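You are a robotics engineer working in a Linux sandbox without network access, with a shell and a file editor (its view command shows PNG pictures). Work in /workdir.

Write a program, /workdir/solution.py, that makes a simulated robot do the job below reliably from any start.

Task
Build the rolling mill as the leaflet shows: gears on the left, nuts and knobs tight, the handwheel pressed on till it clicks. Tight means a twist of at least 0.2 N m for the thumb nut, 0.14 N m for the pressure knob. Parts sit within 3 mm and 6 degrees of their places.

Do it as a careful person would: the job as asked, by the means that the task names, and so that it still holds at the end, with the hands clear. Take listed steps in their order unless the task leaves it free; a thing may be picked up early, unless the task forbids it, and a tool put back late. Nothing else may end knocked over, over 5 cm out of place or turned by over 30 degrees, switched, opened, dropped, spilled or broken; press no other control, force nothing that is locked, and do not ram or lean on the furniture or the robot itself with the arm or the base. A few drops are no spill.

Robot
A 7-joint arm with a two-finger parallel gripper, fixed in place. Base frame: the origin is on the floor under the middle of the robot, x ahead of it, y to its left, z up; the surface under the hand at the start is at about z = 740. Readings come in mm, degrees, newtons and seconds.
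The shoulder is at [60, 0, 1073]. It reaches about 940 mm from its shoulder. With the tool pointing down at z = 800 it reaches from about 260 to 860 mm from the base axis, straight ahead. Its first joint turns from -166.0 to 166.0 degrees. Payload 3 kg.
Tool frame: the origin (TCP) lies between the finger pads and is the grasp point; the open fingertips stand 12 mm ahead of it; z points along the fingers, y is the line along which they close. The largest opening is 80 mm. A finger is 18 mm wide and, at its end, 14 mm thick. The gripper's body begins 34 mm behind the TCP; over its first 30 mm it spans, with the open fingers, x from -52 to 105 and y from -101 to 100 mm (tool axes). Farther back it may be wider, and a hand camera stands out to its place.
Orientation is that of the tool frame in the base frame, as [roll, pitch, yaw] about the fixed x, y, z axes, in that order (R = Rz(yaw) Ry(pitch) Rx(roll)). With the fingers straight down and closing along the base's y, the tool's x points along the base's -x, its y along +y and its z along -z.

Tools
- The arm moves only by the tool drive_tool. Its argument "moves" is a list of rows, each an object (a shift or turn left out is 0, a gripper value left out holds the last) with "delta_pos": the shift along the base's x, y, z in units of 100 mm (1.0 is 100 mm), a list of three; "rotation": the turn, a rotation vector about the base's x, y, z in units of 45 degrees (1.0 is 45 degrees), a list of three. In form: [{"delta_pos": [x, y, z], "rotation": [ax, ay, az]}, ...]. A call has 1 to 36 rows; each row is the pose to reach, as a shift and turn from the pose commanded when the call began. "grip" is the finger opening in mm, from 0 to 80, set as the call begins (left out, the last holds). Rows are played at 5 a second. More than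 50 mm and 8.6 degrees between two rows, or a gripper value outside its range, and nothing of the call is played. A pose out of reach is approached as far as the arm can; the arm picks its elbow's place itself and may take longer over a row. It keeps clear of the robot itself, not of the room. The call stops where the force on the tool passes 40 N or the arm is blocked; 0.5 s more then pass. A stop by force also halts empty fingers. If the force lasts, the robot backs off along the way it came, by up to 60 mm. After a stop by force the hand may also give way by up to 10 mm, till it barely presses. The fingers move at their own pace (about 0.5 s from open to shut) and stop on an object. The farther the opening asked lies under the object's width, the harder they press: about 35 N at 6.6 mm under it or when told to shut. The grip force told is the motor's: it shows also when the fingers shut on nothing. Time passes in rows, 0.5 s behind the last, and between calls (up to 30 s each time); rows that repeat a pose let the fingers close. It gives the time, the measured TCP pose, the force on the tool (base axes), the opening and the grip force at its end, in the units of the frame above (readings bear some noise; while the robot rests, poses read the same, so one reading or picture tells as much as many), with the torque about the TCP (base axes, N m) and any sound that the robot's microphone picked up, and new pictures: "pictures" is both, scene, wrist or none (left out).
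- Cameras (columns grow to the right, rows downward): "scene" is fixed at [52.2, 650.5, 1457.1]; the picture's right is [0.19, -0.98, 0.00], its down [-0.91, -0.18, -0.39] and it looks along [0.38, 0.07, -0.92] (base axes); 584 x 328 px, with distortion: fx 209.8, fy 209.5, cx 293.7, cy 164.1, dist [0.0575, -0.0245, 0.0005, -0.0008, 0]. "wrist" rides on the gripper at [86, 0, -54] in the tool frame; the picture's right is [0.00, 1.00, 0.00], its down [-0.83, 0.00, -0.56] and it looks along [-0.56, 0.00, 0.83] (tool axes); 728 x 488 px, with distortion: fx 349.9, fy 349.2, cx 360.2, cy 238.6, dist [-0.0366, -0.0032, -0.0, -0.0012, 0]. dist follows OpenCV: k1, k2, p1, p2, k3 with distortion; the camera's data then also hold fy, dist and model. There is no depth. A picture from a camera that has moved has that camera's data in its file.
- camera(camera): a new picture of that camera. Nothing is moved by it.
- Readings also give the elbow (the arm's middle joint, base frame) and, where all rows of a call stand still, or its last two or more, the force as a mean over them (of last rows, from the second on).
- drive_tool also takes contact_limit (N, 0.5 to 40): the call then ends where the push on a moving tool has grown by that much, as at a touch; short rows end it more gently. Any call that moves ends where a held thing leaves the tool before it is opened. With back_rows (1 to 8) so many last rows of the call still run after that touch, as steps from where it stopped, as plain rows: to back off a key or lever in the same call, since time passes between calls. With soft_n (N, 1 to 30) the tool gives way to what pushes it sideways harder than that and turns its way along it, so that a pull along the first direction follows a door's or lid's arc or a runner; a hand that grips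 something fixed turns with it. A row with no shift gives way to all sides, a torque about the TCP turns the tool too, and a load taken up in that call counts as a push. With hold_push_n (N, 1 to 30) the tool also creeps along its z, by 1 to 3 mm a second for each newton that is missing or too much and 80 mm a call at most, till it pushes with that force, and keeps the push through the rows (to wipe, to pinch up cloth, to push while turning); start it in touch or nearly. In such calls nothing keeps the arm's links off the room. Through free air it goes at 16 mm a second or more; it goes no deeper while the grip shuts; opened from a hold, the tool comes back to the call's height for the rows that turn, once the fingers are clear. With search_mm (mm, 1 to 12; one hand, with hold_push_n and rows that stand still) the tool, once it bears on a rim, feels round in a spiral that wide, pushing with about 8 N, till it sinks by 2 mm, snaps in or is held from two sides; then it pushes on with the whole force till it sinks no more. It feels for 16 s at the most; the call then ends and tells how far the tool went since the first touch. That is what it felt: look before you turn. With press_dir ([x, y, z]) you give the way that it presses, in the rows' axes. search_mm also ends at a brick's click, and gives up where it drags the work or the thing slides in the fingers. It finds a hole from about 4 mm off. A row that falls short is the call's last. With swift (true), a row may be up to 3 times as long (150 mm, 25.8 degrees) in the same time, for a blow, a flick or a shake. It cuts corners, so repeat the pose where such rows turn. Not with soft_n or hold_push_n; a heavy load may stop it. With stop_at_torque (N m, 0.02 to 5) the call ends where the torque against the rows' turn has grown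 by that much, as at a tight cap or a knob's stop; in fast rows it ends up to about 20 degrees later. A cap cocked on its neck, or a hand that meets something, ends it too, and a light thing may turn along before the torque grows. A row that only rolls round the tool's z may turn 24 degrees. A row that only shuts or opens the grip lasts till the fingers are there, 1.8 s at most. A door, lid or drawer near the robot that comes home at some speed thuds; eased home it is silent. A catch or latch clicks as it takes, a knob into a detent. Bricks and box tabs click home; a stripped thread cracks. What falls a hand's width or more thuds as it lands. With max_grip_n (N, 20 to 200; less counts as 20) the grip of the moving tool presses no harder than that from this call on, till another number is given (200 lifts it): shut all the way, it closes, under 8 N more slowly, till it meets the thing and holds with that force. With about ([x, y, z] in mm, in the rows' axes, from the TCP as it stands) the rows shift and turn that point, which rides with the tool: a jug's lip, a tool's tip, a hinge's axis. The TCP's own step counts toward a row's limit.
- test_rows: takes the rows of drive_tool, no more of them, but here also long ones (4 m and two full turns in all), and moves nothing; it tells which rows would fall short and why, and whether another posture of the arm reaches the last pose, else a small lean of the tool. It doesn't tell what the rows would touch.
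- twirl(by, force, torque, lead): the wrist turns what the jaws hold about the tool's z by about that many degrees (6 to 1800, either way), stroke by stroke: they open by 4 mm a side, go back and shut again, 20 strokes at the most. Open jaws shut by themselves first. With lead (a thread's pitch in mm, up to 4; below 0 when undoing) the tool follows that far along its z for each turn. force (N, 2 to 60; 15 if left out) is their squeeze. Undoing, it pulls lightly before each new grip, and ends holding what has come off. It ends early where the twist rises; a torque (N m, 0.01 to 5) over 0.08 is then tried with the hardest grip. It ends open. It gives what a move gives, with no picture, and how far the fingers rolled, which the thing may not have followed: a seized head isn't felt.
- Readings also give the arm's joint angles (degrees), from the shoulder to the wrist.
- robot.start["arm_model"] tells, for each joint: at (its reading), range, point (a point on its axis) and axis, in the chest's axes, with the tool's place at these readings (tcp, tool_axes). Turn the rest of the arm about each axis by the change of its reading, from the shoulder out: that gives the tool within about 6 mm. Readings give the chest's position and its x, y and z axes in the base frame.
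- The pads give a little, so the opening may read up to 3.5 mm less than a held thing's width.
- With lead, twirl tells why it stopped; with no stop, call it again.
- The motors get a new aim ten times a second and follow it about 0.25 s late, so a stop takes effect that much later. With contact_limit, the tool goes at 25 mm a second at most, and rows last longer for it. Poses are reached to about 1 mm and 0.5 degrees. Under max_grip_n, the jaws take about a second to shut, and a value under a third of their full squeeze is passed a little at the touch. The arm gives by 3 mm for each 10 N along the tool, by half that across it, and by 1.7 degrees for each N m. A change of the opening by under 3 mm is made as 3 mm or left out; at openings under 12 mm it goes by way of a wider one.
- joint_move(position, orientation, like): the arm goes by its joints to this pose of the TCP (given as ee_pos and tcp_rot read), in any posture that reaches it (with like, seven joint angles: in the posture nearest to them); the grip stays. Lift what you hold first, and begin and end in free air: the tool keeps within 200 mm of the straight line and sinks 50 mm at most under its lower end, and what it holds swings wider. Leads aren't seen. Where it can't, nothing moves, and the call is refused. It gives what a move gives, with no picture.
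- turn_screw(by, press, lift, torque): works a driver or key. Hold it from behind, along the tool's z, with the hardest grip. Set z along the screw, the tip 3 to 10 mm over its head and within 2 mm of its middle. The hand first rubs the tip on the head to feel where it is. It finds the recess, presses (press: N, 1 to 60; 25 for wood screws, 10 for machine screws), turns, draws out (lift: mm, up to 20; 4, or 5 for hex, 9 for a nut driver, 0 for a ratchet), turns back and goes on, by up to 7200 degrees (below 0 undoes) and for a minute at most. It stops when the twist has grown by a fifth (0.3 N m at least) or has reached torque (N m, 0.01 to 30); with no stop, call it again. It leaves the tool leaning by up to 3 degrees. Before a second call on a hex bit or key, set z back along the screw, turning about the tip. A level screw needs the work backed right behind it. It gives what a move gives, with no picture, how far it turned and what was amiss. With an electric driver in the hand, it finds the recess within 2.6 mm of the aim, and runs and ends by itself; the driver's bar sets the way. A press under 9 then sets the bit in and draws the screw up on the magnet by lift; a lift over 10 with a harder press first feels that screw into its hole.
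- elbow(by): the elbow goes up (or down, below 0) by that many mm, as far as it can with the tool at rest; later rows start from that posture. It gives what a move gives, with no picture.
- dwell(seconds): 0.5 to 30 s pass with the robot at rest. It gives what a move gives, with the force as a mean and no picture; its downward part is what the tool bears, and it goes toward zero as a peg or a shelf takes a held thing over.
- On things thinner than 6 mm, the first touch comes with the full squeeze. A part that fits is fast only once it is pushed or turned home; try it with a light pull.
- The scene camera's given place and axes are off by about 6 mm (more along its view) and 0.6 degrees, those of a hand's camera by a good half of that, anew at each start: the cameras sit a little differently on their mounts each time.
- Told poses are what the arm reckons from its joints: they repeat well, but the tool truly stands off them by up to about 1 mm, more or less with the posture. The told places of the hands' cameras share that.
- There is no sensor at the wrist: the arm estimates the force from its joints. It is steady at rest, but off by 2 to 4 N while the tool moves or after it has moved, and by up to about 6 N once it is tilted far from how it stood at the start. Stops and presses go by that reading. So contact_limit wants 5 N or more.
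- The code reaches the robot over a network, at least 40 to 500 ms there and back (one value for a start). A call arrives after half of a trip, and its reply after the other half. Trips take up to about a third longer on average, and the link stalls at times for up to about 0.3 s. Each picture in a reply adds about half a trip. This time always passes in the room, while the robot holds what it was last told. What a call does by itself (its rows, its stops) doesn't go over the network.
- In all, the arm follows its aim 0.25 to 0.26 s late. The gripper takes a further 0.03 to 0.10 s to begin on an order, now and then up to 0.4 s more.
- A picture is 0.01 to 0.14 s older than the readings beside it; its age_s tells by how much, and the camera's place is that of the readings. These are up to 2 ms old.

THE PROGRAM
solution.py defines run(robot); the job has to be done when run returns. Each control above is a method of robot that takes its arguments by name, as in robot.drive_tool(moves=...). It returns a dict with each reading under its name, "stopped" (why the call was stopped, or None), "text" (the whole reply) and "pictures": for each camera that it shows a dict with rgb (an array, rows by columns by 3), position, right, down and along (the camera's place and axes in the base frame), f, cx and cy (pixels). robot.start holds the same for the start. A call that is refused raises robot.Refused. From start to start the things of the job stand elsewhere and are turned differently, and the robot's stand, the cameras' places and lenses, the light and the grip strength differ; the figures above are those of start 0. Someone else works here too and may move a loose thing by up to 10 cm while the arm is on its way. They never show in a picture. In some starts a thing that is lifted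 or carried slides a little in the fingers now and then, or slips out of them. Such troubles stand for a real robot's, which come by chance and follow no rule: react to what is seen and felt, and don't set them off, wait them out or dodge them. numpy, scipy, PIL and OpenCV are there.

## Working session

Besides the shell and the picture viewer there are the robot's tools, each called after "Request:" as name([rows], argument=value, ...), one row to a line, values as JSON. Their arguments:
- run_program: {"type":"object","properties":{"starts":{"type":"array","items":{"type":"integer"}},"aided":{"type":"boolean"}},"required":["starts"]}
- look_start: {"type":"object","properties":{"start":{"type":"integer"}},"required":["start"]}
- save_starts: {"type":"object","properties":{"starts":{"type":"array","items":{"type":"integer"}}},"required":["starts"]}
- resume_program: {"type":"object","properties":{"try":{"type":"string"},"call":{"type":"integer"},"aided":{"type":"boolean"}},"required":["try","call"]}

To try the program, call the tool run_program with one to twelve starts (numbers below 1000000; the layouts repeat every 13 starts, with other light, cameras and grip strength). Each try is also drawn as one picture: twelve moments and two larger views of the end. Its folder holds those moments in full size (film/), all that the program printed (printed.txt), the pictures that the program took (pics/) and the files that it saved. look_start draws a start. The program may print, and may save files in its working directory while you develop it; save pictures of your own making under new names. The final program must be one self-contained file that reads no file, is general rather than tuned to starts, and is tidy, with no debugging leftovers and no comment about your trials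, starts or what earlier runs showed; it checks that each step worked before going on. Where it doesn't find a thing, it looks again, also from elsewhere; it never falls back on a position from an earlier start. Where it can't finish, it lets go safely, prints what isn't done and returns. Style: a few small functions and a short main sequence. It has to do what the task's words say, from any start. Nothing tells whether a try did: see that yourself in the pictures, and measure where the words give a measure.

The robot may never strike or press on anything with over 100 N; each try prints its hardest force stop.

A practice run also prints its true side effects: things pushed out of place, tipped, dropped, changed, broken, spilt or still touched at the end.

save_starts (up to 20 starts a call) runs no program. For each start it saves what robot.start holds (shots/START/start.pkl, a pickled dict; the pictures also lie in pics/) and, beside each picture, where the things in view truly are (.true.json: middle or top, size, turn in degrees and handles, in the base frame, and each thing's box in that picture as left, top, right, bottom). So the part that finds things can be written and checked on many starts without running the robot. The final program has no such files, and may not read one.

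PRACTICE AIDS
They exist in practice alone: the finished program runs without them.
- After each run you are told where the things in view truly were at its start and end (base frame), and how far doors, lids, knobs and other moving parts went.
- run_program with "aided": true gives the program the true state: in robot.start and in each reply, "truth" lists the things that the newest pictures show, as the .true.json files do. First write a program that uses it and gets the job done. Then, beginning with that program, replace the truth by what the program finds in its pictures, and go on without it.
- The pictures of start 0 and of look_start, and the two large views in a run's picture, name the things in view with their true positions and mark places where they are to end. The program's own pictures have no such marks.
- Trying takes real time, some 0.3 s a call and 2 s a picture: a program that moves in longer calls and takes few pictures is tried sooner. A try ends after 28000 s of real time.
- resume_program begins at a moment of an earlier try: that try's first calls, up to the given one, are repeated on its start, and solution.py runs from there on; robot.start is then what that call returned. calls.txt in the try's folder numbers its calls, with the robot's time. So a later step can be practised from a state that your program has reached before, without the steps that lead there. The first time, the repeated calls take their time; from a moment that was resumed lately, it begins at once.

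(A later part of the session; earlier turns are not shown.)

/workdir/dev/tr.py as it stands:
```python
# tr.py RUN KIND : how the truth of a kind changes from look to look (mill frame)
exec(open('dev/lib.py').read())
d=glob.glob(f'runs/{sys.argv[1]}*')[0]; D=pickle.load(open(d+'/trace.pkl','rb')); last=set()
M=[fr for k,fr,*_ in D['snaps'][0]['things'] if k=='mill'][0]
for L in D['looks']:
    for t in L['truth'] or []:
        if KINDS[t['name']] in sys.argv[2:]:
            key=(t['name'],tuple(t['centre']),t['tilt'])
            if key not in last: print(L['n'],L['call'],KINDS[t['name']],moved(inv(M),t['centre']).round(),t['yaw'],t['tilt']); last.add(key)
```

```bash
cd /workdir; grep -E 'TRIAL|contact|search|TEXT|^\(' runs/030_start30/log.txt | sed 's/the force on the tool changed by as much.*/CONTACT/; s/ q[-0-9,]* / /; s/g 2[45].. .*it sank.*//' | cut -c1-200
```

```text
TRIAL 0 -0.6
. 2 117s d8 {'contact_limit': 9.0} [ 46.8  -0.6 118.1] t0 F [-0.5 -0.1  2.2] g 24.8  stopped in row 6: CONTACT
. 3 118s d5 {'contact_limit': 6.1} [ 46.8  -0.7 118. ] t0 F [-0.2  0.   1.6] g 24.8  stopped in row 3: CONTACT
. 4 123s d3 {'hold_push_n': 8, 'search_mm': 3} [ 47.7  -2.4 116.1] t0 F [0.6 0.1 0.8] 
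   TEXT stopped in row 3: it sank and bears again, or is held from two sides; the commanded pose is now the measured one
. 5 126s d10 {'contact_limit': 24.0} [ 47.1  -1.6 109.9] t0 F [-2.3 -2.2 17.2] g 24.8  
. 6 127s d6 {'contact_limit': 7.6} [ 47.1  -1.7 100. ] t1 F [-2.5 -3.9 19.2] g 24.8  
([400.0, 565.0, 872.0], 0)
TRIAL 0 0.6
. 12 135s d8 {'contact_limit': 9.0} [ 47.3   0.5 119.3] t1 F [-0.2 -0.5 -0.2] g 24.8  stopped in row 6: CONTACT
. 13 137s d6 {'contact_limit': 8.1} [ 47.4   0.3 119. ] t1 F [-0.8 -0.6 -0.8] g 24.8  stopped in row 4: CONTACT
. 14 144s d3 {'hold_push_n': 8, 'search_mm': 3} [ 46.9  -2.4 115.5] t0 F [ 0.1  1.9 -1.4] 
   TEXT stopped in row 3: it sank and bears again, or is held from two sides; the commanded pose is now the measured one
. 15 146s d9 {'contact_limit': 24.0} [ 47.3  -1.6 109.8] t0 F [-3.4 -3.6 19.2] g 24.8  
([399.0, 566.0, 873.0], 0)
TRIAL 0 -2
. 22 155s d8 {'contact_limit': 9.0} [ 47.3  -1.6 116.4] t1 F [-0.5  0.  -0.9] g 24.8  stopped in row 8: CONTACT
. 23 156s d4 {'contact_limit': 9.4} [ 47.3  -1.6 116.4] t1 F [-0.6  0.1  0.1] g 24.8  stopped in row 4: CONTACT
. 24 161s d3 {'hold_push_n': 8, 'search_mm': 3} [ 47.5  -2.6 115.7] t0 F [0.9 0.4 0.3] 
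   TEXT stopped in row 3: it sank and bears again, or is held from two sides; the commanded pose is now the measured one
. 25 163s d9 {'contact_limit': 24.0} [ 47.1  -1.7 109.6] t0 F [-1.3 -4.  18.4] g 24.8  
. 26 165s d6 {'contact_limit': 5.9} [ 47.1  -1.7 100.3] t0 F [-2.4 -5.1 20.3] g 24.8  
([399.0, 565.0, 873.0], 0)
TRIAL 0 2
. 33 174s d8 {'contact_limit': 9.0} [ 47.2   2.6 120.1] t0 F [-0.8  0.3  1.4] g 24.8  stopped in row 7: CONTACT
. 34 175s d6 {'contact_limit': 7.4} [ 46.8   2.3 120.2] t1 F [-0.8 -0.3  3. ] g 24.8  stopped in row 4: CONTACT
. 35 187s d3 {'hold_push_n': 8, 'search_mm': 3} [ 47.1  -1.6 115. ] t2 F [0.5 0.9 2.2] 
   TEXT stopped in row 3: it sank and bears again, or is held from two sides; the commanded pose is now the measured one
. 36 189s d9 {'contact_limit': 24.0} [ 47.1  -1.6 109.3] t1 F [-5.  -6.  20.9] g 24.8  
. 37 191s d6 {'contact_limit': 5.3} [ 47.2  -1.5 100. ] t1 F [-1.8 -2.6  1.9] g 24.8  stopped in row 6: CONTACT
([399.0, 565.0, 854.0], 0)
TRIAL -1.5 0
. 42 197s d8 {'contact_limit': 9.0} [ 45.9  -0.3 118.8] t0 F [ 0.5 -0.4  0.8] g 24.8  stopped in row 6: CONTACT
. 43 198s d6 {'contact_limit': 8.2} [ 46.1  -0.5 118.6] t0 F [ 1. -1.  1.] g 24.8  stopped in row 4: CONTACT
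. 44 203s d3 {'hold_push_n': 8, 'search_mm': 3} [ 46.9  -1.7 116.6] t0 F [ 0.3  0.3 -0.5] 
   TEXT stopped in row 3: it sank and bears again, or is held from two sides; the commanded pose is now the measured one
. 45 206s d10 {'contact_limit': 24.0} [ 47.   -1.7 109.6] t0 F [-5.  -5.8 19.2] g 24.8  
. 46 208s d6 {'contact_limit': 5.0} [ 47.   -1.8 100.1] t0 F [-5.6 -7.  20.1] g 24.8  
([400.0, 567.0, 873.0], 1)
TRIAL 1.5 0
. 53 216s d8 {'contact_limit': 9.0} [ 48.   -0.5 118.6] t0 F [-0.1 -0.3  0.4] g 24.8  stopped in row 7: CONTACT
. 54 218s d5 {'contact_limit': 7.8} [ 48.1  -0.7 118.4] t1 F [-0.6 -1.   0. ] g 24.8  stopped in row 4: CONTACT
. 55 223s d3 {'hold_push_n': 8, 'search_mm': 3} [ 47.7  -2.7 115.5] t0 F [-0.3 -0.7  1.5] 
   TEXT stopped in row 3: it sank and bears again, or is held from two sides; the commanded pose is now the measured one
. 56 226s d9 {'contact_limit': 24.0} [ 47.3  -1.7 110.4] t0 F [-3.7 -4.3 19.1] g 24.8  
. 57 228s d7 {'contact_limit': 6.4} [ 47.3  -1.8 100.1] t1 F [-3.4 -4.6 17.7] g 24.8  
([399.0, 565.0, 872.0], 1)
TRIAL -1.5 -1.5
. 64 237s d8 {'contact_limit': 9.0} [ 46.9  -1.6 117.3] t0 F [ 0.4 -1.6  1.5] g 24.8  stopped in row 7: CONTACT
. 65 238s d5 {'contact_limit': 7.2} [ 46.8  -1.9 117.1] t0 F [ 0.3 -2.   2.5] g 24.8  stopped in row 4: CONTACT
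. 66 243s d3 {'hold_push_n': 8, 'search_mm': 3} [ 47.2  -2.6 116.6] t0 F [ 1.2 -0.6  1.1] 
   TEXT stopped in row 3: it sank and bears again, or is held from two sides; the commanded pose is now the measured one
. 67 246s d10 {'contact_limit': 24.0} [ 47.1  -1.9 109.9] t0 F [-1.7 -4.3 18.9] g 24.8  
. 68 248s d6 {'contact_limit': 6.2} [ 47.1  -1.9 101.2] t1 F [-2.9 -6.4 20. ] g 24.8  
. 69 249s d2 {'contact_limit': 5.1} [47.  -1.8 99.7] t1 F [-3.  -5.8 20.3] g 24.8  
([399.0, 566.0, 874.0], 1)
TRIAL 0 0
. 76 258s d8 {'contact_limit': 9.0} [ 47.8  -0.5 118.8] t0 F [-1.4 -0.4  0.6] g 24.8  stopped in row 6: CONTACT
. 77 259s d6 {'contact_limit': 8.3} [ 47.7  -0.3 119. ] t1 F [-0.8 -1.   0.6] g 24.8  stopped in row 4: CONTACT
. 78 265s d3 {'hold_push_n': 8, 'search_mm': 3} [ 47.5  -2.5 116.2] t0 F [-0.8  0.2  1.3] 
   TEXT stopped in row 3: it sank and bears again, or is held from two sides; the commanded pose is now the measured one
. 79 268s d10 {'contact_limit': 24.0} [ 47.3  -2.1 109.9] t1 F [-6.7 -5.3 21.3] g 24.8  
. 80 270s d6 {'contact_limit': 5.0} [ 47.3  -2.1 100.4] t1 F [-6.8 -6.9 20.9] g 24.8  
([400.0, 565.0, 873.0], 1)
TRIAL 0 3.5
. 87 278s d8 {'contact_limit': 9.0} [ 47.1   4.5 120.1] t0 F [-1.8  0.8  0.6] g 24.8  stopped in row 5: CONTACT
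. 88 280s d6 {'contact_limit': 7.7} [ 47.1   4.3 120.1] t0 F [-1.6  0.2  0.8] g 24.8  stopped in row 3: CONTACT
. 89 292s d3 {'hold_push_n': 8, 'search_mm': 3} [ 47.8  -2.4 114.7] t1 F [0.7 0.9 1.7] 
   TEXT stopped in row 3: it sank and bears again, or is held from two sides; the commanded pose is now the measured one
. 90 294s d9 {'contact_limit': 24.0} [ 47.4  -1.8 110.7] t1 F [-5.2 -2.7 19.2] g 24.8  
. 91 296s d7 {'contact_limit': 6.5} [47.6 -2.  99.8] t1 F [-6.1 -3.4 17.2] g 24.8  
([400.0, 566.0, 873.0], 1)
```

```bash
cd /workdir; for s in 25 28; do grep -B4 '! [a-z_]* no free way' runs/027_start$s/log.txt | grep -v '^--' | cut -c1-150; done; grep -h -E 'd[0-9]+ .*(short|reach|blocked|limit at)|^ *\. [0-9]+ [0-9]+s j' runs/027_start*/log.txt | cut -c1-190 | head -40
```

```text
 > push_home 
  > feel_top 
   . 72 144s d2  [ 48.    0.1 118.6] t0 F [-0.2 -0.5 -0.5] g 34.0 q124,-32,-114,137,-48,40,47  
   . 73 145s d3 {'grip': 40.0} [ 48.    0.2 118.5] t0 F [-0.4 -0.6 -0.6] g 40.0 q124,-32,-114,137,-48,40,47  
  ! feel_top no free way leads there
 ! push_home no free way leads there
  . 96 191s d3 {'grip': 0.0} [ 326.4 -181.9   13.8] t0 F [-0.2 -1.2  0.4] g 25.0 q66,-49,-118,155,-94,42,13  
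  . 97 193s d5  [ 325.6 -182.4   44.1] t0 F [ 0.4 -0.4 -2.1] g 25.0 q60,-45,-110,158,-87,42,10  
 < take tcp in part [ 0.   0.3 13.8] pivot 0.3 err[ 1.  -0.9 30.3] tilt 0/0 cpu0.3
 > insert 
 ! insert no free way leads there
  . 225 473s d3 {'grip': 0.0} [ 204.9 -206.5   25.7] t0 F [-0.6 -0.6  2.5] g 25.1 q151,-43,-118,156,-89,37,-22  
  . 226 474s d5  [ 204.8 -206.5   55.8] t0 F [-1.8  1.  -1.7] g 25.1 q144,-39,-109,158,-81,37,-26  
 < take tcp in part [-0.  -0.4 25.7] pivot 0.2 err[-0.4  0.  30.6] tilt 0/0 cpu0.2
 > insert 
 ! insert no free way leads there
  . 139 272s d3 {'grip': 80.0} [-52.1 -38.  126.3] t47 F [ 1.5 -1.   1.8] g 70.8 q158,-56,-110,116,-72,106,-6  stopped in row 1: the force on the tool passed its limit at 55 N (the 
  . 80 166s d25 {'contact_limit': 33.0} [ 47.2  -0.1 115.9] t0 F [ 0.4 -1.2 -1.2] g 24.9 q82,27,-11,117,8,37,20  stopped in row 12: the force on the tool passed its limit at 47 N (the
   . 191 376s d17 {'contact_limit': 35.0} [46.6  0.7 89.8] t0 F [-0.8 -3.   5.3] g 0.1 q94,32,-23,116,20,36,12  stopped in row 17: the force on the tool passed its limit at 40 N (the
   . 109 236s d7 {'contact_limit': 8.4} [-51.6 -25.4  53. ] t46 F [ 1.1 -4.8  4.6] g 39.3 q92,59,-20,74,-22,74,-43  stopped in row 4: the force on the tool passed its limit at 41 N (the 
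   . 111 239s d6 {'contact_limit': 10.8} [-52.3 -25.6  51.9] t46 F [ 0.8 -5.4  4.3] g 39.3 q92,60,-20,74,-23,74,-41  stopped in row 5: the force on the tool passed its limit at 44 N (the 
  . 348 706s d4  [-178.1   99.2   24.4] t0 F [-0.2 -0.9  2.8] g 31.2 q89,68,-17,58,18,56,-79  stopped in row 2: the force on the tool passed its limit at 40 N (the 
   . 407 812s d9 {'contact_limit': 5.0} [ 47.2   0.8 117.4] t0 F [-1.7 -4.4  8.4] g 0.0 q84,24,-17,121,12,36,13  stopped in row 3: the force on the tool passed its limit at 43 N (the 
   . 408 775s d8 {'contact_limit': 5.6} [-47.8   1.  116.8] t0 F [ 0.7 -2.6  3.8] g 0.3 q113,48,-48,98,44,54,2  stopped in row 3: the force on the tool passed its limit at 41 N (the 
```

```bash
cd /workdir; awk '/STEP 2 at/,/STEP 3 at/' runs/027_start29/log.txt | grep -E 'check_hold t|contact|insert|take|!' | sed 's/the force on the tool changed by as much.*/CONTACT/; s/ q[-0-9,]* / /' | cut -c1-150 | head -50; python3 dev/tr.py 027_start29 short grooved | tail -12
```

```text
 > take w31.8 open 51.8 skew 0 cost 0
  . 166 332s d10 {'contact_limit': 9.0} [-248.4  -18.6   24.4] t0 F [-0.6 -0.1 -0.8] g 51.8  
  . 167 334s d2 {'contact_limit': 8.0} [-248.2  -18.7   23.2] t0 F [ 0.2 -0.2 -0.3] g 51.8  
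 ! take the fingers did not close on the grooved roller
 > take w31.8 open 51.8 skew 0 cost 0
  . 181 359s d10 {'contact_limit': 9.0} [-248.8  -18.3   23.7] t0 F [-0.9  0.  -0.6] g 52.1  
 < take tcp in part [-0.4  0.   0.4] pivot 0.4 err[-0.2 -1.5 29.2] tilt 0/90 cpu0.3
 > insert 
  < check_hold tcp in part [-0.4  0.   0.4] pivot 0.4 err[-1.1 -1.  -0.4] tilt 0/90 p0.93 e0.25 mill refit [ 0.1 -0.2] 0.1 cpu0.1
  . 190 378s d35 {'contact_limit': 18.0} [-0.7 -0.4 68.9] t0 F [ 0.3 -0.5 -6.3] g 31.3  
  . 191 382s d15 {'contact_limit': 18.0} [-0.7 -0.1 47.7] t0 F [-2.  -4.5  7.1] g 31.3  
  . 192 383s d5 {'contact_limit': 5.0} [-0.5 -0.1 47.6] t1 F [ 0.9 -0.8 -3.7] g 31.3  stopped in row 3: CONTACT
 < insert False left [  0.3  -1.  100.6] cpu0.4
 > insert 
  < check_hold tcp in part [-0.4  0.   0.4] pivot 0.4 err[-2. -1. -0.] tilt 0/93 p0.93 e0.26 mill refit [ 0.4 -0.4] 0.1 cpu0.1
  . 200 399s d35 {'contact_limit': 18.0} [-1.  -0.2 68.7] t0 F [-0.2 -0.1 -5.9] g 31.3  
  . 201 403s d15 {'contact_limit': 18.0} [-0.8 -0.1 47.7] t0 F [-2.6 -4.6  6. ] g 31.3  
  . 202 404s d5 {'contact_limit': 6.1} [-0.7 -0.1 47.7] t0 F [-0.6 -1.6 -2.4] g 31.3  stopped in row 3: CONTACT
 < insert False left [ -0.2  -1.2 100.8] cpu0.3
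 > insert 
  < check_hold tcp in part [-0.4  0.   0.4] pivot 0.4 err[-1.3 -0.6  0.3] tilt 0/92 p0.94 e0.28 mill refit [-0.1 -0.1] 0.0 cpu0.2
  . 209 420s d35 {'contact_limit': 18.0} [-0.5  0.5 67. ] t1 F [ 0.2  0.6 -6.5] g 31.3  
  . 210 423s d14 {'contact_limit': 18.0} [-0.4  0.3 47.4] t0 F [-2.  -4.7  5.8] g 31.3  
  . 211 424s d5 {'contact_limit': 6.1} [-0.2  0.3 47.4] t0 F [ 0.5 -0.4 -2.2] g 31.3  stopped in row 3: CONTACT
 < insert False left [  0.1   0.4 100.7] cpu0.3
   . 216 436s d12 {'contact_limit': 7.0} [  66.4 -179.5   17.5] t1 F [ 0.3  0.4 -4. ] g 31.3  
   . 217 437s d2 {'contact_limit': 5.0} [  66.4 -179.5   17.4] t1 F [-0.1  0.6 -0.4] g 31.3  
 > take w31.8 open 51.8 skew 0 cost 0
  . 230 460s d10 {'contact_limit': 9.0} [  66.4 -179.3   15.6] t1 F [ 0.5 -1.  -1.2] g 52.1  
 < take tcp in part [-0.5  0.   0.8] pivot 0.0 err[-1.  -0.5 28.1] tilt 1/90 cpu0.3
 > insert 
  < check_hold tcp in part [-0.5  0.   0.8] pivot 0.0 err[-0.9 -0.7 -1.3] tilt 0/90 p0.92 e0.25 mill refit [ 0.2 -0.1] 0.1 cpu0.2
  . 239 479s d35 {'contact_limit': 18.0} [-0.1 -0.5 69.1] t0 F [ 0.8 -0.7 -6.6] g 31.3  
  . 240 483s d15 {'contact_limit': 18.0} [ 0.1 -0.1 46.4] t0 F [-1.3 -4.8  5.5] g 31.3  
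  . 241 484s d4 {'contact_limit': 7.2} [ 0.1 -0.2 46.4] t0 F [ 0.3  0.1 -3.3] g 31.3  stopped in row 3: CONTACT
 < insert True left [ 0.6 -0.2  1.6] cpu0.3
40 197 short [-47.   0.  40.] 135.0 4
40 197 grooved [ -4.   1. 148.] 60.0 93
41 207 short [-47.   0.  40.] 135.0 3
41 207 grooved [ -5.   0. 148.] 57.0 92
42 222 grooved [  62. -179.   16.] 45.0 90
45 236 grooved [ -5.   0. 149.] 47.0 90
46 249 grooved [-5.  0. 47.] 57.0 92
50 281 short [48.  0. 36.] -45.0 2
50 281 grooved [-5.  0. 47.] 61.0 93
54 317 short [-47.   0.  35.] 135.0 0
54 317 grooved [-6.  0. 44.] 42.0 90
58 342 short [48.  0. 35.] -45.0 1
```

```bash
cd /workdir; for s in 29 26; do awk '/STEP 9 at/,/STEP 12 at/' runs/027_start$s/log.txt | grep -E 'stop_at_torque|STEP|high' | sed 's/stopped in row \([0-9]*\).*/STOP \1/; s/ q[-0-9]*,[-0-9]*,[-0-9]*,[-0-9]*,[-0-9]*,[-0-9]*,/ q7 /; s/{.stop_at_torque.: //' | cut -c1-110; done | head -75
```

```text
> mount nut [ 47.5  26.5 117.5] STEP 9 at call 437
  . 489 936s d16 0.3} [ 47.2  26.5 139.6] t0 F [ 1.1 -0.8 -0.8] g 25.1 q7 72  
  . 497 951s d15 0.3} [ 46.9  26.5 133. ] t0 F [-1.4  5.   0.4] g 25.9 q7 74  
  . 503 963s d15 0.3} [ 47.3  26.5 132.8] t0 F [ 0.   3.9 -0.6] g 24.6 q7 73  
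  . 508 974s d15 0.3} [ 45.9  26.  131.9] t0 F [-1.5  5.6 -1. ] g 24.6 q7 73  
  . 514 986s d15 0.3} [ 46.8  26.2 132.9] t0 F [-1.9  4.9 -0.9] g 25.1 q7 73  
  . 520 1000s d15 0.3} [ 47.   26.4 132.4] t0 F [ 0.3  6.4 -0.6] g 25.1 q7 73  
  . 526 1013s d15 0.3} [ 46.8  26.2 132.1] t0 F [ 0.   5.5 -0.9] g 24.6 q7 73  
  . 532 1025s d15 0.3} [ 45.4  26.  132.4] t0 F [-2.3  6.6 -1. ] g 24.6 q7 74  
  . 538 1037s d15 0.3} [ 46.8  25.3 133.1] t1 F [ 1.   3.1 -1.7] g 24.6 q7 11  STOP 12
  . 543 1045s d10 0.3} [ 46.6  26.3 133.5] t0 F [ 0.  -0.1 -1.5] g 24.6 q7 -150  STOP 5
  . 549 1054s d10 0.3} [ 46.8  27.1 133.6] t0 F [ 0.2  1.5 -2.1] g 24.6 q7 -152  
  . 554 1060s d16 0.3} [ 46.7  26.3 133.3] t0 F [-0.1 -0.5 -1.6] g 25.1 q7 -171  STOP 2
  . 559 1069s d10 0.3} [ 46.7  26.9 133.3] t0 F [-1.   4.6 -1.3] g 24.6 q7 -153  
  . 563 1074s d16 0.3} [ 46.7  26.7 133.6] t0 F [-1.4  1.1 -1.9] g 25.1 q7 -172  STOP 2
  . 569 1083s d10 0.3} [ 47.   26.7 133.2] t0 F [ 0.  -0.2 -1.6] g 24.6 q7 -154  
  . 574 1089s d16 0.3} [ 46.9  25.9 133.4] t0 F [-0.5  1.3 -0.8] g 25.1 q7 -171  STOP 2
  . 580 1096s d10 0.3} [ 46.6  26.3 133.4] t0 F [ 0.   0.4 -0.7] g 24.6 q7 -173  STOP 3
  < feel_top high 0.9 cpu0.1
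> mount nut [-47.5 -26.5 117.5] STEP 10 at call 588
  . 613 1151s d16 0.3} [-48.1 -26.8 137.8] t0 F [-1.6 -3.6 -1.2] g 25.1 q7 74  
  . 620 1166s d15 0.3} [-47.7 -26.7 133.1] t0 F [-2.8 -2.2 -1.3] g 25.1 q7 74  
  . 625 1177s d15 0.3} [-47.6 -26.8 131.9] t0 F [-3.4 -2.6 -0.8] g 25.9 q7 74  
  . 631 1190s d15 0.3} [-47.7 -26.7 133.3] t0 F [-2.4  0.8 -1.5] g 25.1 q7 75  
  . 637 1202s d15 0.3} [-47.5 -26.3 132.3] t0 F [-2.1  2.6 -1. ] g 24.6 q7 74  
  . 643 1214s d15 0.3} [-47.7 -26.7 133.1] t0 F [-0.5  3.  -1.1] g 25.1 q7 74  
  . 649 1226s d15 0.3} [-47.6 -26.6 132.4] t0 F [-2.5  1.4 -1.5] g 25.1 q7 75  
  . 654 1238s d15 0.3} [-47.6 -26.7 132.4] t0 F [-1.9  1.8 -0.7] g 24.6 q7 75  
  . 660 1249s d15 0.3} [-47.5 -27.2 133.4] t1 F [-0.5 -0.5 -2. ] g 24.6 q7 -4  STOP 10
  . 666 1260s d10 0.3} [-47.8 -25.7 132.6] t0 F [ 0.2 -0.8 -1.5] g 24.6 q7 -139  
  . 672 1267s d16 0.3} [-48.3 -25.9 133.3] t0 F [-0.4 -0.2 -1.3] g 24.6 q7 -164  STOP 2
  . 677 1275s d10 0.3} [-47.8 -26.8 133.5] t0 F [ 1.4 -0.2 -1.9] g 24.6 q7 -161  STOP 7
  . 681 1281s d10 0.3} [-47.8 -26.6 133.5] t0 F [-0.9 -0.4 -1.9] g 24.6 q7 -160  STOP 7
  < feel_top high 1.1 cpu0.1
> mount knob [ 47.5   0.  156.5] STEP 11 at call 690
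  . 765 1428s d16 0.25} [ 46.7   0.5 160.3] t0 F [ 0.2  3.1 -2.3] g 32.4 q7 78  
  . 772 1442s d15 0.25} [ 48.    1.3 153.4] t0 F [ 5.1 11.1 -1.7] g 32.9 q7 77  
  . 778 1457s d15 0.25} [ 47.6   1.3 152.7] t0 F [ 2.8  6.3 -1.2] g 32.7 q7 77  
  . 784 1470s d15 0.25} [ 47.4   0.9 153.6] t0 F [ 4.8 10.2 -1.3] g 32.4 q7 76  
  . 790 1482s d15 0.25} [ 47.5   1.2 153.9] t0 F [ 1.6  6.3 -1.4] g 32.4 q7 75  
  . 796 1495s d15 0.25} [ 47.2   1.1 153.6] t0 F [-0.1  6.3 -1. ] g 32.4 q7 76  
  . 801 1507s d15 0.25} [ 47.6   1.1 153.4] t0 F [ 3.   7.7 -0.5] g 32.4 q7 76  
  . 806 1520s d15 0.25} [ 47.4   0.9 153.5] t0 F [ 0.5  5.2 -0.9] g 32.4 q7 76  
  . 811 1530s d15 0.25} [ 47.6   0.1 153.9] t0 F [-4.3 -3.6  0.9] g 32.4 q7 -21  STOP 10
  . 817 1539s d10 0.25} [ 46.9  -0.3 154.3] t0 F [-0.6 -0.4 -1.4] g 32.4 q7 -158  STOP 3
  . 823 1546s d10 0.25} [ 46.9   0.6 154.5] t1 F [-0.6 -0.3 -1.7] g 32.4 q7 -167  STOP 5
  < feel_top high 1.0 cpu0.1
> mount knob [-47.5  -0.  156.5] STEP 12 at call 833
> mount nut [ 47.5  26.5 117.5] STEP 9 at call 361
  . 403 727s d16 0.3} [ 48.7  26.3 138.5] t0 F [-2.  -5.5  1. ] g 25.1 q7 74  
  . 411 744s d15 0.3} [ 47.2  25.7 132.5] t0 F [ 0.4 -6.1  1.9] g 26.0 q7 74  
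  . 417 757s d15 0.3} [ 47.5  25.8 133.3] t1 F [ 0.5 -6.5  1.3] g 24.6 q7 74  
  . 422 768s d15 0.3} [ 47.3  25.8 132.2] t0 F [ 3.  -6.7  2.5] g 24.9 q7 74  
  . 428 780s d15 0.3} [ 47.   25.6 132.6] t0 F [ 0.5 -4.7  1.2] g 25.3 q7 74  
  . 433 790s d15 0.3} [ 47.5  25.9 132.2] t0 F [-0.3 -2.6  0.9] g 24.9 q7 74  
  . 439 802s d15 0.3} [ 48.4  26.3 132.5] t0 F [ 0.7 -6.   0.6] g 24.8 q7 74  
  . 445 814s d15 0.3} [ 47.   25.6 132.5] t0 F [-1.7 -4.7  0.4] g 25.3 q7 75  
  . 451 824s d15 0.3} [ 47.5  27.1 132.8] t0 F [1.7 2.3 0.3] g 25.1 q7 -2  STOP 11
  . 457 833s d10 0.3} [ 47.9  26.5 133.7] t0 F [ 1.5 -3.   0.1] g 24.6 q7 -150  STOP 6
  . 463 840s d10 0.3} [ 47.9  25.9 132.5] t0 F [0.2 0.3 0. ] g 25.2 q7 -171  STOP 3
  < feel_top high 1.9 cpu0.1
> mount nut [-47.5 -26.5 117.5] STEP 10 at call 473
  . 516 913s d16 0.3} [-46.7 -26.9 139.5] t0 F [-1.3 -4.5  0.9] g 25.2 q7 74  
  . 524 929s d15 0.3} [-47.7 -27.5 132.9] t0 F [ 2.2 -8.   1.9] g 26.0 q7 75  
  . 529 940s d15 0.3} [-47.4 -27.6 133. ] t0 F [-0.6 -8.4  2.4] g 25.2 q7 74  
  . 535 951s d15 0.3} [-47.4 -27.3 132.8] t0 F [ 1.3 -6.4  2.6] g 25.1 q7 74  
  . 540 962s d15 0.3} [-47.2 -27.3 132.5] t0 F [ 1.8 -5.9  0.6] g 25.3 q7 75  
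  . 546 976s d15 0.3} [-47.2 -27.4 133.2] t0 F [ 2.1 -6.9  0.9] g 24.8 q7 76  
  . 551 986s d15 0.3} [-47.3 -27.2 133.2] t0 F [ 2.9 -3.9  1.6] g 25.2 q7 74  
  . 556 999s d15 0.3} [-47.2 -27.1 132.4] t1 F [ 1.1 -6.4  0.8] g 25.3 q7 75  
  . 562 1012s d15 0.3} [-46.6 -27.2 133.1] t0 F [ 0.8 -0.6  0.2] g 24.8 q7 -6  STOP 11
  . 568 1021s d10 0.3} [-46.8 -26.1 133.2] t0 F [-1.1 -1.9  1.7] g 24.8 q7 -142  STOP 10
  . 574 1028s d10 0.3} [-47.  -26.5 133.2] t0 F [-0.7 -1.5  0.5] g 24.8 q7 -169  STOP 3
  < feel_top high 1.6 cpu0.1
> mount knob [ 47.5   0.  156.5] STEP 11 at call 584
```

```bash
cd /workdir; ls; wc -l src/*.py dev/*.py; cat dev/mk.sh; cat src/a_geom.py src/b_parts.py
```

```text
dev
old
pics
runs
shots
solution.py
src
start0
   169 src/a_geom.py
    94 src/b_parts.py
   204 src/c_view.py
   191 src/d_bench.py
   189 src/e_arm.py
   228 src/f_ways.py
   233 src/g_grips.py
   190 src/h_job.py
    45 dev/c1.py
    30 dev/c2.py
    42 dev/dim.py
    18 dev/e1.py
    17 dev/e2.py
    21 dev/e3.py
    38 dev/e4.py
     5 dev/e5.py
     7 dev/e6.py
    14 dev/e7.py
    57 dev/exp_head.py
    11 dev/fake.py
    15 dev/geo.py
     7 dev/ik1.py
    19 dev/lay.py
    17 dev/leaf.py
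    59 dev/lib.py
   439 dev/lib0.py
     8 dev/lk.py
    16 dev/m1.py
    44 dev/m2.py
    13 dev/nd.py
    11 dev/p1.py
    10 dev/p2.py
    24 dev/p3.py
    15 dev/p4.py
    14 dev/pv.py
    12 dev/sheet.py
    22 dev/t1.py
     6 dev/t2.py
     9 dev/tr.py
    81 dev/trace.py
    10 dev/truth.py
    18 dev/x1.py
  2672 total
#!/bin/bash
# builds solution.py: sources + the given dev files
cd /workdir; cat src/[a-z]_*.py "$@" > solution.py; python3 -m pyflakes solution.py 2>/dev/null | head; python3 -c "import ast;ast.parse(open('solution.py').read())"
"""Builds the rolling mill: finds the parts with the hand camera, by fitting their shapes to the
pictures, and sets them in the leaflet's order, checking each step by sight and touch."""
import itertools
from collections import Counter, namedtuple
from dataclasses import dataclass
from functools import cached_property, lru_cache

import cv2
import numpy as np
from scipy.spatial import ConvexHull
from scipy.spatial.transform import Rotation

norm, inv = np.linalg.norm, np.linalg.inv
cv2.setNumThreads(1)


class Trouble(Exception):
    """A step did not go as meant."""


# ---------------------------------------------------------------- poses (4 x 4 matrices, mm and degrees)

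def pose(axes, place):
    out = np.eye(4)
    out[:3, :3], out[:3, 3] = axes, place
    return out


def shift(x=0.0, y=0.0, z=0.0):
    return pose(np.eye(3), (x, y, z))


def turn(x=0.0, y=0.0, z=0.0):
    return pose(cv2.Rodrigues(np.radians([x, y, z]))[0], (0, 0, 0))


def twist(six):
    return shift(*six[:3]) @ turn(*six[3:])


def moved(frame, points):
    return np.asarray(points, float) @ frame[:3, :3].T + frame[:3, 3]


def rotvec(frame):
    return Rotation.from_matrix(frame[:3, :3]).as_rotvec(degrees=True)


def heading(vector):
    return float(np.degrees(np.arctan2(vector[1], vector[0])))


def unit(vectors):
    return vectors / np.maximum(norm(vectors, axis=-1, keepdims=True), 1e-9)


def angle(a, b):
    return np.degrees(np.arccos(np.clip(np.dot(a, b) / norm(a) / norm(b), -1, 1)))


def apart(a, b):
    return norm(a[:3, 3] - b[:3, 3])


def askew(a, b):
    return angle(a[:3, 2], b[:3, 2])


# ---------------------------------------------------------------- shapes

class Block:
    """A convex solid between two rings of corners."""

    def __init__(self, low, high, paint, round_=False):
        self.low, self.high, self.paint, self.round = np.array(low, float), np.array(high, float), paint, round_
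        self.corners = np.vstack([self.low, self.high])
        self.planes = np.unique(ConvexHull(self.corners).equations.round(6), axis=0)

    def at(self, frame):
        return Block(moved(frame, self.low), moved(frame, self.high), self.paint, self.round)

    def outside(self, points):
        """About how far the points lie outside (below 0 inside)."""
        return (points @ self.planes[:, :3].T + self.planes[:, 3]).max(-1)

    def span(self, points, eye, grow):
        """Where the lines from the points (0) to the eye (1) enter and leave the block."""
        slope = self.planes[:, :3] @ (eye - points).T + 1e-12
        t = (grow - self.planes[:, 3:] - self.planes[:, :3] @ points.T) / slope
        return np.where(slope < 0, t, 0).max(0, initial=0), np.where(slope > 0, t, 1).min(0, initial=1)

    def edges(self, step):
        """Rows of point, direction and, on a round side, the normal that makes it an outline."""
        flat = np.zeros_like(self.low)
        outward = self.low - self.low.mean(0) + self.high - self.high.mean(0)
        along = unit(self.high - self.low)
        outward = unit(outward - along * (outward * along).sum(1, keepdims=True)) * self.round
        rows = []
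        for starts, ends, normals in ((self.low, np.roll(self.low, 1, 0), flat),
                                      (self.high, np.roll(self.high, 1, 0), flat), (self.low, self.high, outward)):
            for a, b, normal in zip(starts, ends, normals):
                count = max(1, int(norm(b - a) / step + 0.37))
                rows += [np.r_[a + (b - a) * (i + 0.5) / count, unit(b - a), normal] for i in range(count)]
        return np.array(rows)

    def skin(self, step):
        """Points all over its faces."""
        spans = zip(self.corners.min(0), self.corners.max(0))
        grid = np.stack(np.meshgrid(*(np.linspace(a, b, int((b - a) / step) + 2) for a, b in spans)), -1).reshape(-1, 3)
        return np.vstack([self.corners, self.edges(step)[:, :3], grid[abs(self.outside(grid) + step / 4) < step / 3]])


SQUARE = np.array([(-1, -1), (1, -1), (1, 1), (-1, 1)])


def box(paint, width, depth, z0, z1, x=0.0, y=0.0, taper=0.0):
    return Block(*(np.c_[SQUARE * (width / 2 - less, depth / 2 - less) + (x, y), [z] * 4]
                   for z, less in ((z0, 0), (z1, taper))), paint)


def rod(paint, width, z0, z1, x=0.0, y=0.0, taper=0.0):
    angles = np.radians(np.arange(0, 360, 15))
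    circle = 1.004 * np.c_[np.cos(angles), np.sin(angles)]
    return Block(*(np.c_[circle * (width / 2 - less) + (x, y), [z] * len(angles)]
                   for z, less in ((z0, 0), (z1, taper))), paint, round_=True)


class Shape:
    """Blocks, less some cuts."""

    def __init__(self, blocks, cuts=(), step=2.0):
        self.blocks, self.cuts, self.step = list(blocks), list(cuts), step
        self.corners = np.vstack([block.corners for block in self.blocks])
        self.middle, self.half = (self.corners.max(0) + self.corners.min(0)) / 2, np.ptp(self.corners, axis=0) / 2
        self.paints, self.face = {block.paint for block in self.blocks}, 4 * np.sort(self.half)[:2].prod()

    @cached_property
    def skin(self):
        return np.vstack([block.skin(2.5 * self.step) for block in self.blocks])

    @cached_property
    def edges(self):
        """The blocks' edge rows that are true edges of the whole."""
        rows = np.vstack([block.edges(self.step) for block in self.blocks + self.cuts])
        points, along = rows[:, :3], rows[:, 3:6]
        across = unit(np.cross(along, (0.31, 0.53, 0.79)))
        angles = np.radians(np.arange(0, 360, 15))[:, None, None]
        ring = points + 0.4 * (np.cos(angles) * across + np.sin(angles) * np.cross(along, across))
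        solid = np.any([block.outside(ring) < 0 for block in self.blocks], 0)
        filled = (solid & np.all([cut.outside(ring) > 0 for cut in self.cuts], 0)).sum(0)
        return rows[(filled > 0) & (filled < 23) & ((abs(filled - 12) > 1) | rows[:, 6:].any(1))]

    def hides(self, points, eye, grow=-0.15):
        hidden = np.zeros(len(points), bool)
        tunnels = [cut.span(points, eye, -grow) for cut in self.cuts]
        for block in self.blocks:
            enter, leave = block.span(points, eye, grow)
            hidden |= (enter < leave) & np.all([(a > enter) | (b < leave) for a, b in tunnels], 0)
        return hidden

    def seen_from(self, eye):
        """The edge rows that show from the eye (in the shape's own frame)."""
        rows = self.edges[abs((unit(eye - self.edges[:, :3]) * self.edges[:, 6:]).sum(1)) < 0.131]
        return rows[~self.hides(rows[:, :3], eye)]

    def room(self, points, limit):
        """The least gap to the points (below 0 where they lie inside), or the limit if that is less."""
        points = points[(abs(points - self.middle) - self.half).max(1) < limit]
        return min(block.outside(points).min(initial=limit) for block in self.blocks)


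# ---------------------------------------------------------------- the mill and its parts
# The mill's frame: origin under the middle of its plate, x to the right, y to the back, z up.

TABLE = 740.0
SIDE, POST_Y, SILL, POST_TOP, STUD_TOP = 47.5, 26.5, 26.0, 105.5, 134.0
WOOD, BRASS, BLACK, STEEL, RED, GREEN, PINE, PAPER = range(8)
LYING = turn(y=90)


def mill_shape():
    blocks = [box(GREEN, 150, 119.5, 0, 12), box(PAPER, 50, 14.5, 12, 12.5, 0, -48.2)]
    for x in (-SIDE, SIDE):
        blocks += [box(GREEN, 18, 2 * POST_Y, 12, SILL - 2, x), rod(STEEL, 7.6, POST_TOP, STUD_TOP, x, POST_Y * np.sign(x))]
        for y in (-POST_Y, POST_Y):
            blocks += [box(GREEN, 18, 20, 12, POST_TOP - 3, x, y), box(GREEN, 18, 20, POST_TOP - 3, POST_TOP, x, y, 2.8)]
    return Shape(blocks, step=3)


def bearing_shape(paint, height, grooves, *more):
    blocks = [box(paint, 25, 32, 0, height), *(box(paint, 2.8, 40, 0, height, x) for x in (-11.1, 11.1)), *more]
    return Shape(blocks, [rod(paint, 14, -12.5, 12.5).at(shift(z=z) @ LYING) for z in grooves], step=1.5)


def roller_shape(*shaft):
    blocks = [rod(STEEL, 32, -32.2, 32.2), rod(STEEL, 32, 32.2, 34.2, taper=2), rod(STEEL, 32, -32.2, -34.2, taper=2),
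              rod(BLACK, 35.5, -72, -63.4), rod(STEEL, 12.8, -63.4, -34.2), *shaft]
    return Shape(block.at(LYING) for block in blocks)


SHAPES = {
    "mill": mill_shape(),
    "short": bearing_shape(BRASS, 18, [18]),
    "tall": bearing_shape(BRASS, 33, [0, 33]),
    "black": bearing_shape(BLACK, 18, [0], rod(STEEL, 14, 18, 28)),
    "grooved": roller_shape(rod(STEEL, 12.8, 34.2, 59)),
    "plain": roller_shape(rod(STEEL, 12.8, 34.2, 66), rod(STEEL, 9.6, 66, 83.5)),
    "bridge": Shape([box(GREEN, 124, 73, 0, 12), box(GREEN, 35.5, 13, 12, 31.5)],
                    [rod(BLACK, d, 0, 12, s * SIDE, s * y) for s in (-1, 1) for d, y in ((9, POST_Y), (10.4, 0))]),
    "nut": Shape([rod(BRASS, 24.8, 3, 14.3), rod(BRASS, 16, 0, 3)], [rod(BRASS, 7.5, 0, 14.3)], step=1.5),
    "knob": Shape([rod(BLACK, 32.6, -12.6, 0), rod(STEEL, 10, -36, -12.6), rod(STEEL, 16, -39, -36),
                   rod(STEEL, 9.2, -46, -39), rod(STEEL, 9.2, -46, -51.2, taper=1)], step=1.5),
    "wheel": Shape([rod(RED, 82.5, 0, 9.5), rod(RED, 82.5, 9.5, 12.5, taper=3), rod(RED, 23.6, 12.5, 35.6)]),
    "holder": Shape([box(PINE, 45, 120, 0, 16)], [rod(BLACK, 11.3, 0, 16, 0, y) for y in (-35, 35)]),
    "rest": Shape([box(PINE, 56, 130, 0, 7.6)]),
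}
NAMES = dict(mill="mill's base", short="short bearing", tall="tall bearing", black="black bearing", bridge="bridge",
             grooved="grooved roller", plain="plain roller", nut="thumb nut", knob="pressure knob", wheel="handwheel",
             holder="screw holder", rest="roller rest")
COUNTS = Counter(mill=1, short=2, tall=2, black=2, grooved=1, plain=1, bridge=1, nut=2, knob=2, wheel=1, holder=1, rest=1)
LOOKALIKES = [(["mill"], [GREEN]), (["bridge"], [GREEN]), (["wheel"], [RED]), (["grooved", "plain"], [STEEL, BLACK]),
              (["holder", "rest"], [PINE]), (["short", "tall", "nut"], [BRASS]), (["black", "knob"], [STEEL, BLACK])]


def leaflet_shape(width):
    """A tent; the origin lies at the middle of its front foot."""
    return Shape([Block(*([(x, 0, 0), (x, 193, 270), (x, 386, 0)] for x in (-width / 2, width / 2)), PAPER)], step=5)


@lru_cache
def finger_shape(gap):
    def ring(side, half_width, inner, outer, z):
        return [(x * half_width, side * (gap / 2 + y), z) for x, y in ((-1, inner), (1, inner), (1, outer), (-1, outer))]

    return Shape(block for s in (-1, 1) for block in (Block(ring(s, 9, 0, 14, 12), ring(s, 9, 0, 16, -8), BLACK),
                                                      Block(ring(s, 9, 2, 16, -8), ring(s, 11, 10, 30, -34), PAPER)))


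def resting(kind, tilt):
    """The kind's pose when it lies so tilted on the floor of the frame, with its middle over the origin."""
    shape = SHAPES[kind]
    x, y, _ = moved(tilt, shape.middle)
    return shift(-x, -y, -moved(tilt, shape.corners)[:, 2].min()) @ tilt


# The ways that each kind can lie, the handiest first, and after how many degrees each way looks the same again.
UPRIGHT, ON_END, OVER = np.eye(4), turn(x=90), turn(x=180)
BEARING_RESTS = [(UPRIGHT, 180), (ON_END, 360), (LYING, 360), (OVER, 180)]
RESTS = {
    "mill": [(UPRIGHT, 360)], "holder": [(UPRIGHT, 180)], "rest": [(UPRIGHT, 180)], "bridge": [(UPRIGHT, 180)],
    "grooved": [(UPRIGHT, 360)], "plain": [(UPRIGHT, 360)],
    "short": BEARING_RESTS, "tall": BEARING_RESTS[:3], "black": BEARING_RESTS,
    "nut": [(UPRIGHT, 1), (LYING, 360), (OVER, 1)],
    "knob": [(UPRIGHT, 1), (turn(y=72), 360), (turn(y=95), 360), (OVER, 1)],
    "wheel": [(UPRIGHT, 1), (turn(y=141), 360)],
}
PROPPED = dict(grooved=6.0, plain=6.0, knob=4.3)  # how high the rest and the holder carry an upright part

# The turns that leave each kind as it was.
HALF_TURNS, SPINS = [UPRIGHT, turn(z=180)], [turn(z=by) for by in range(0, 360, 15)]
ROLLS = [turn(x=by) for by in range(0, 360, 4)]
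ALIKE = dict(short=HALF_TURNS, black=HALF_TURNS, bridge=HALF_TURNS, nut=SPINS, knob=SPINS, wheel=SPINS,
             tall=HALF_TURNS + [shift(z=33) @ OVER @ half for half in HALF_TURNS], grooved=ROLLS, plain=ROLLS)
```

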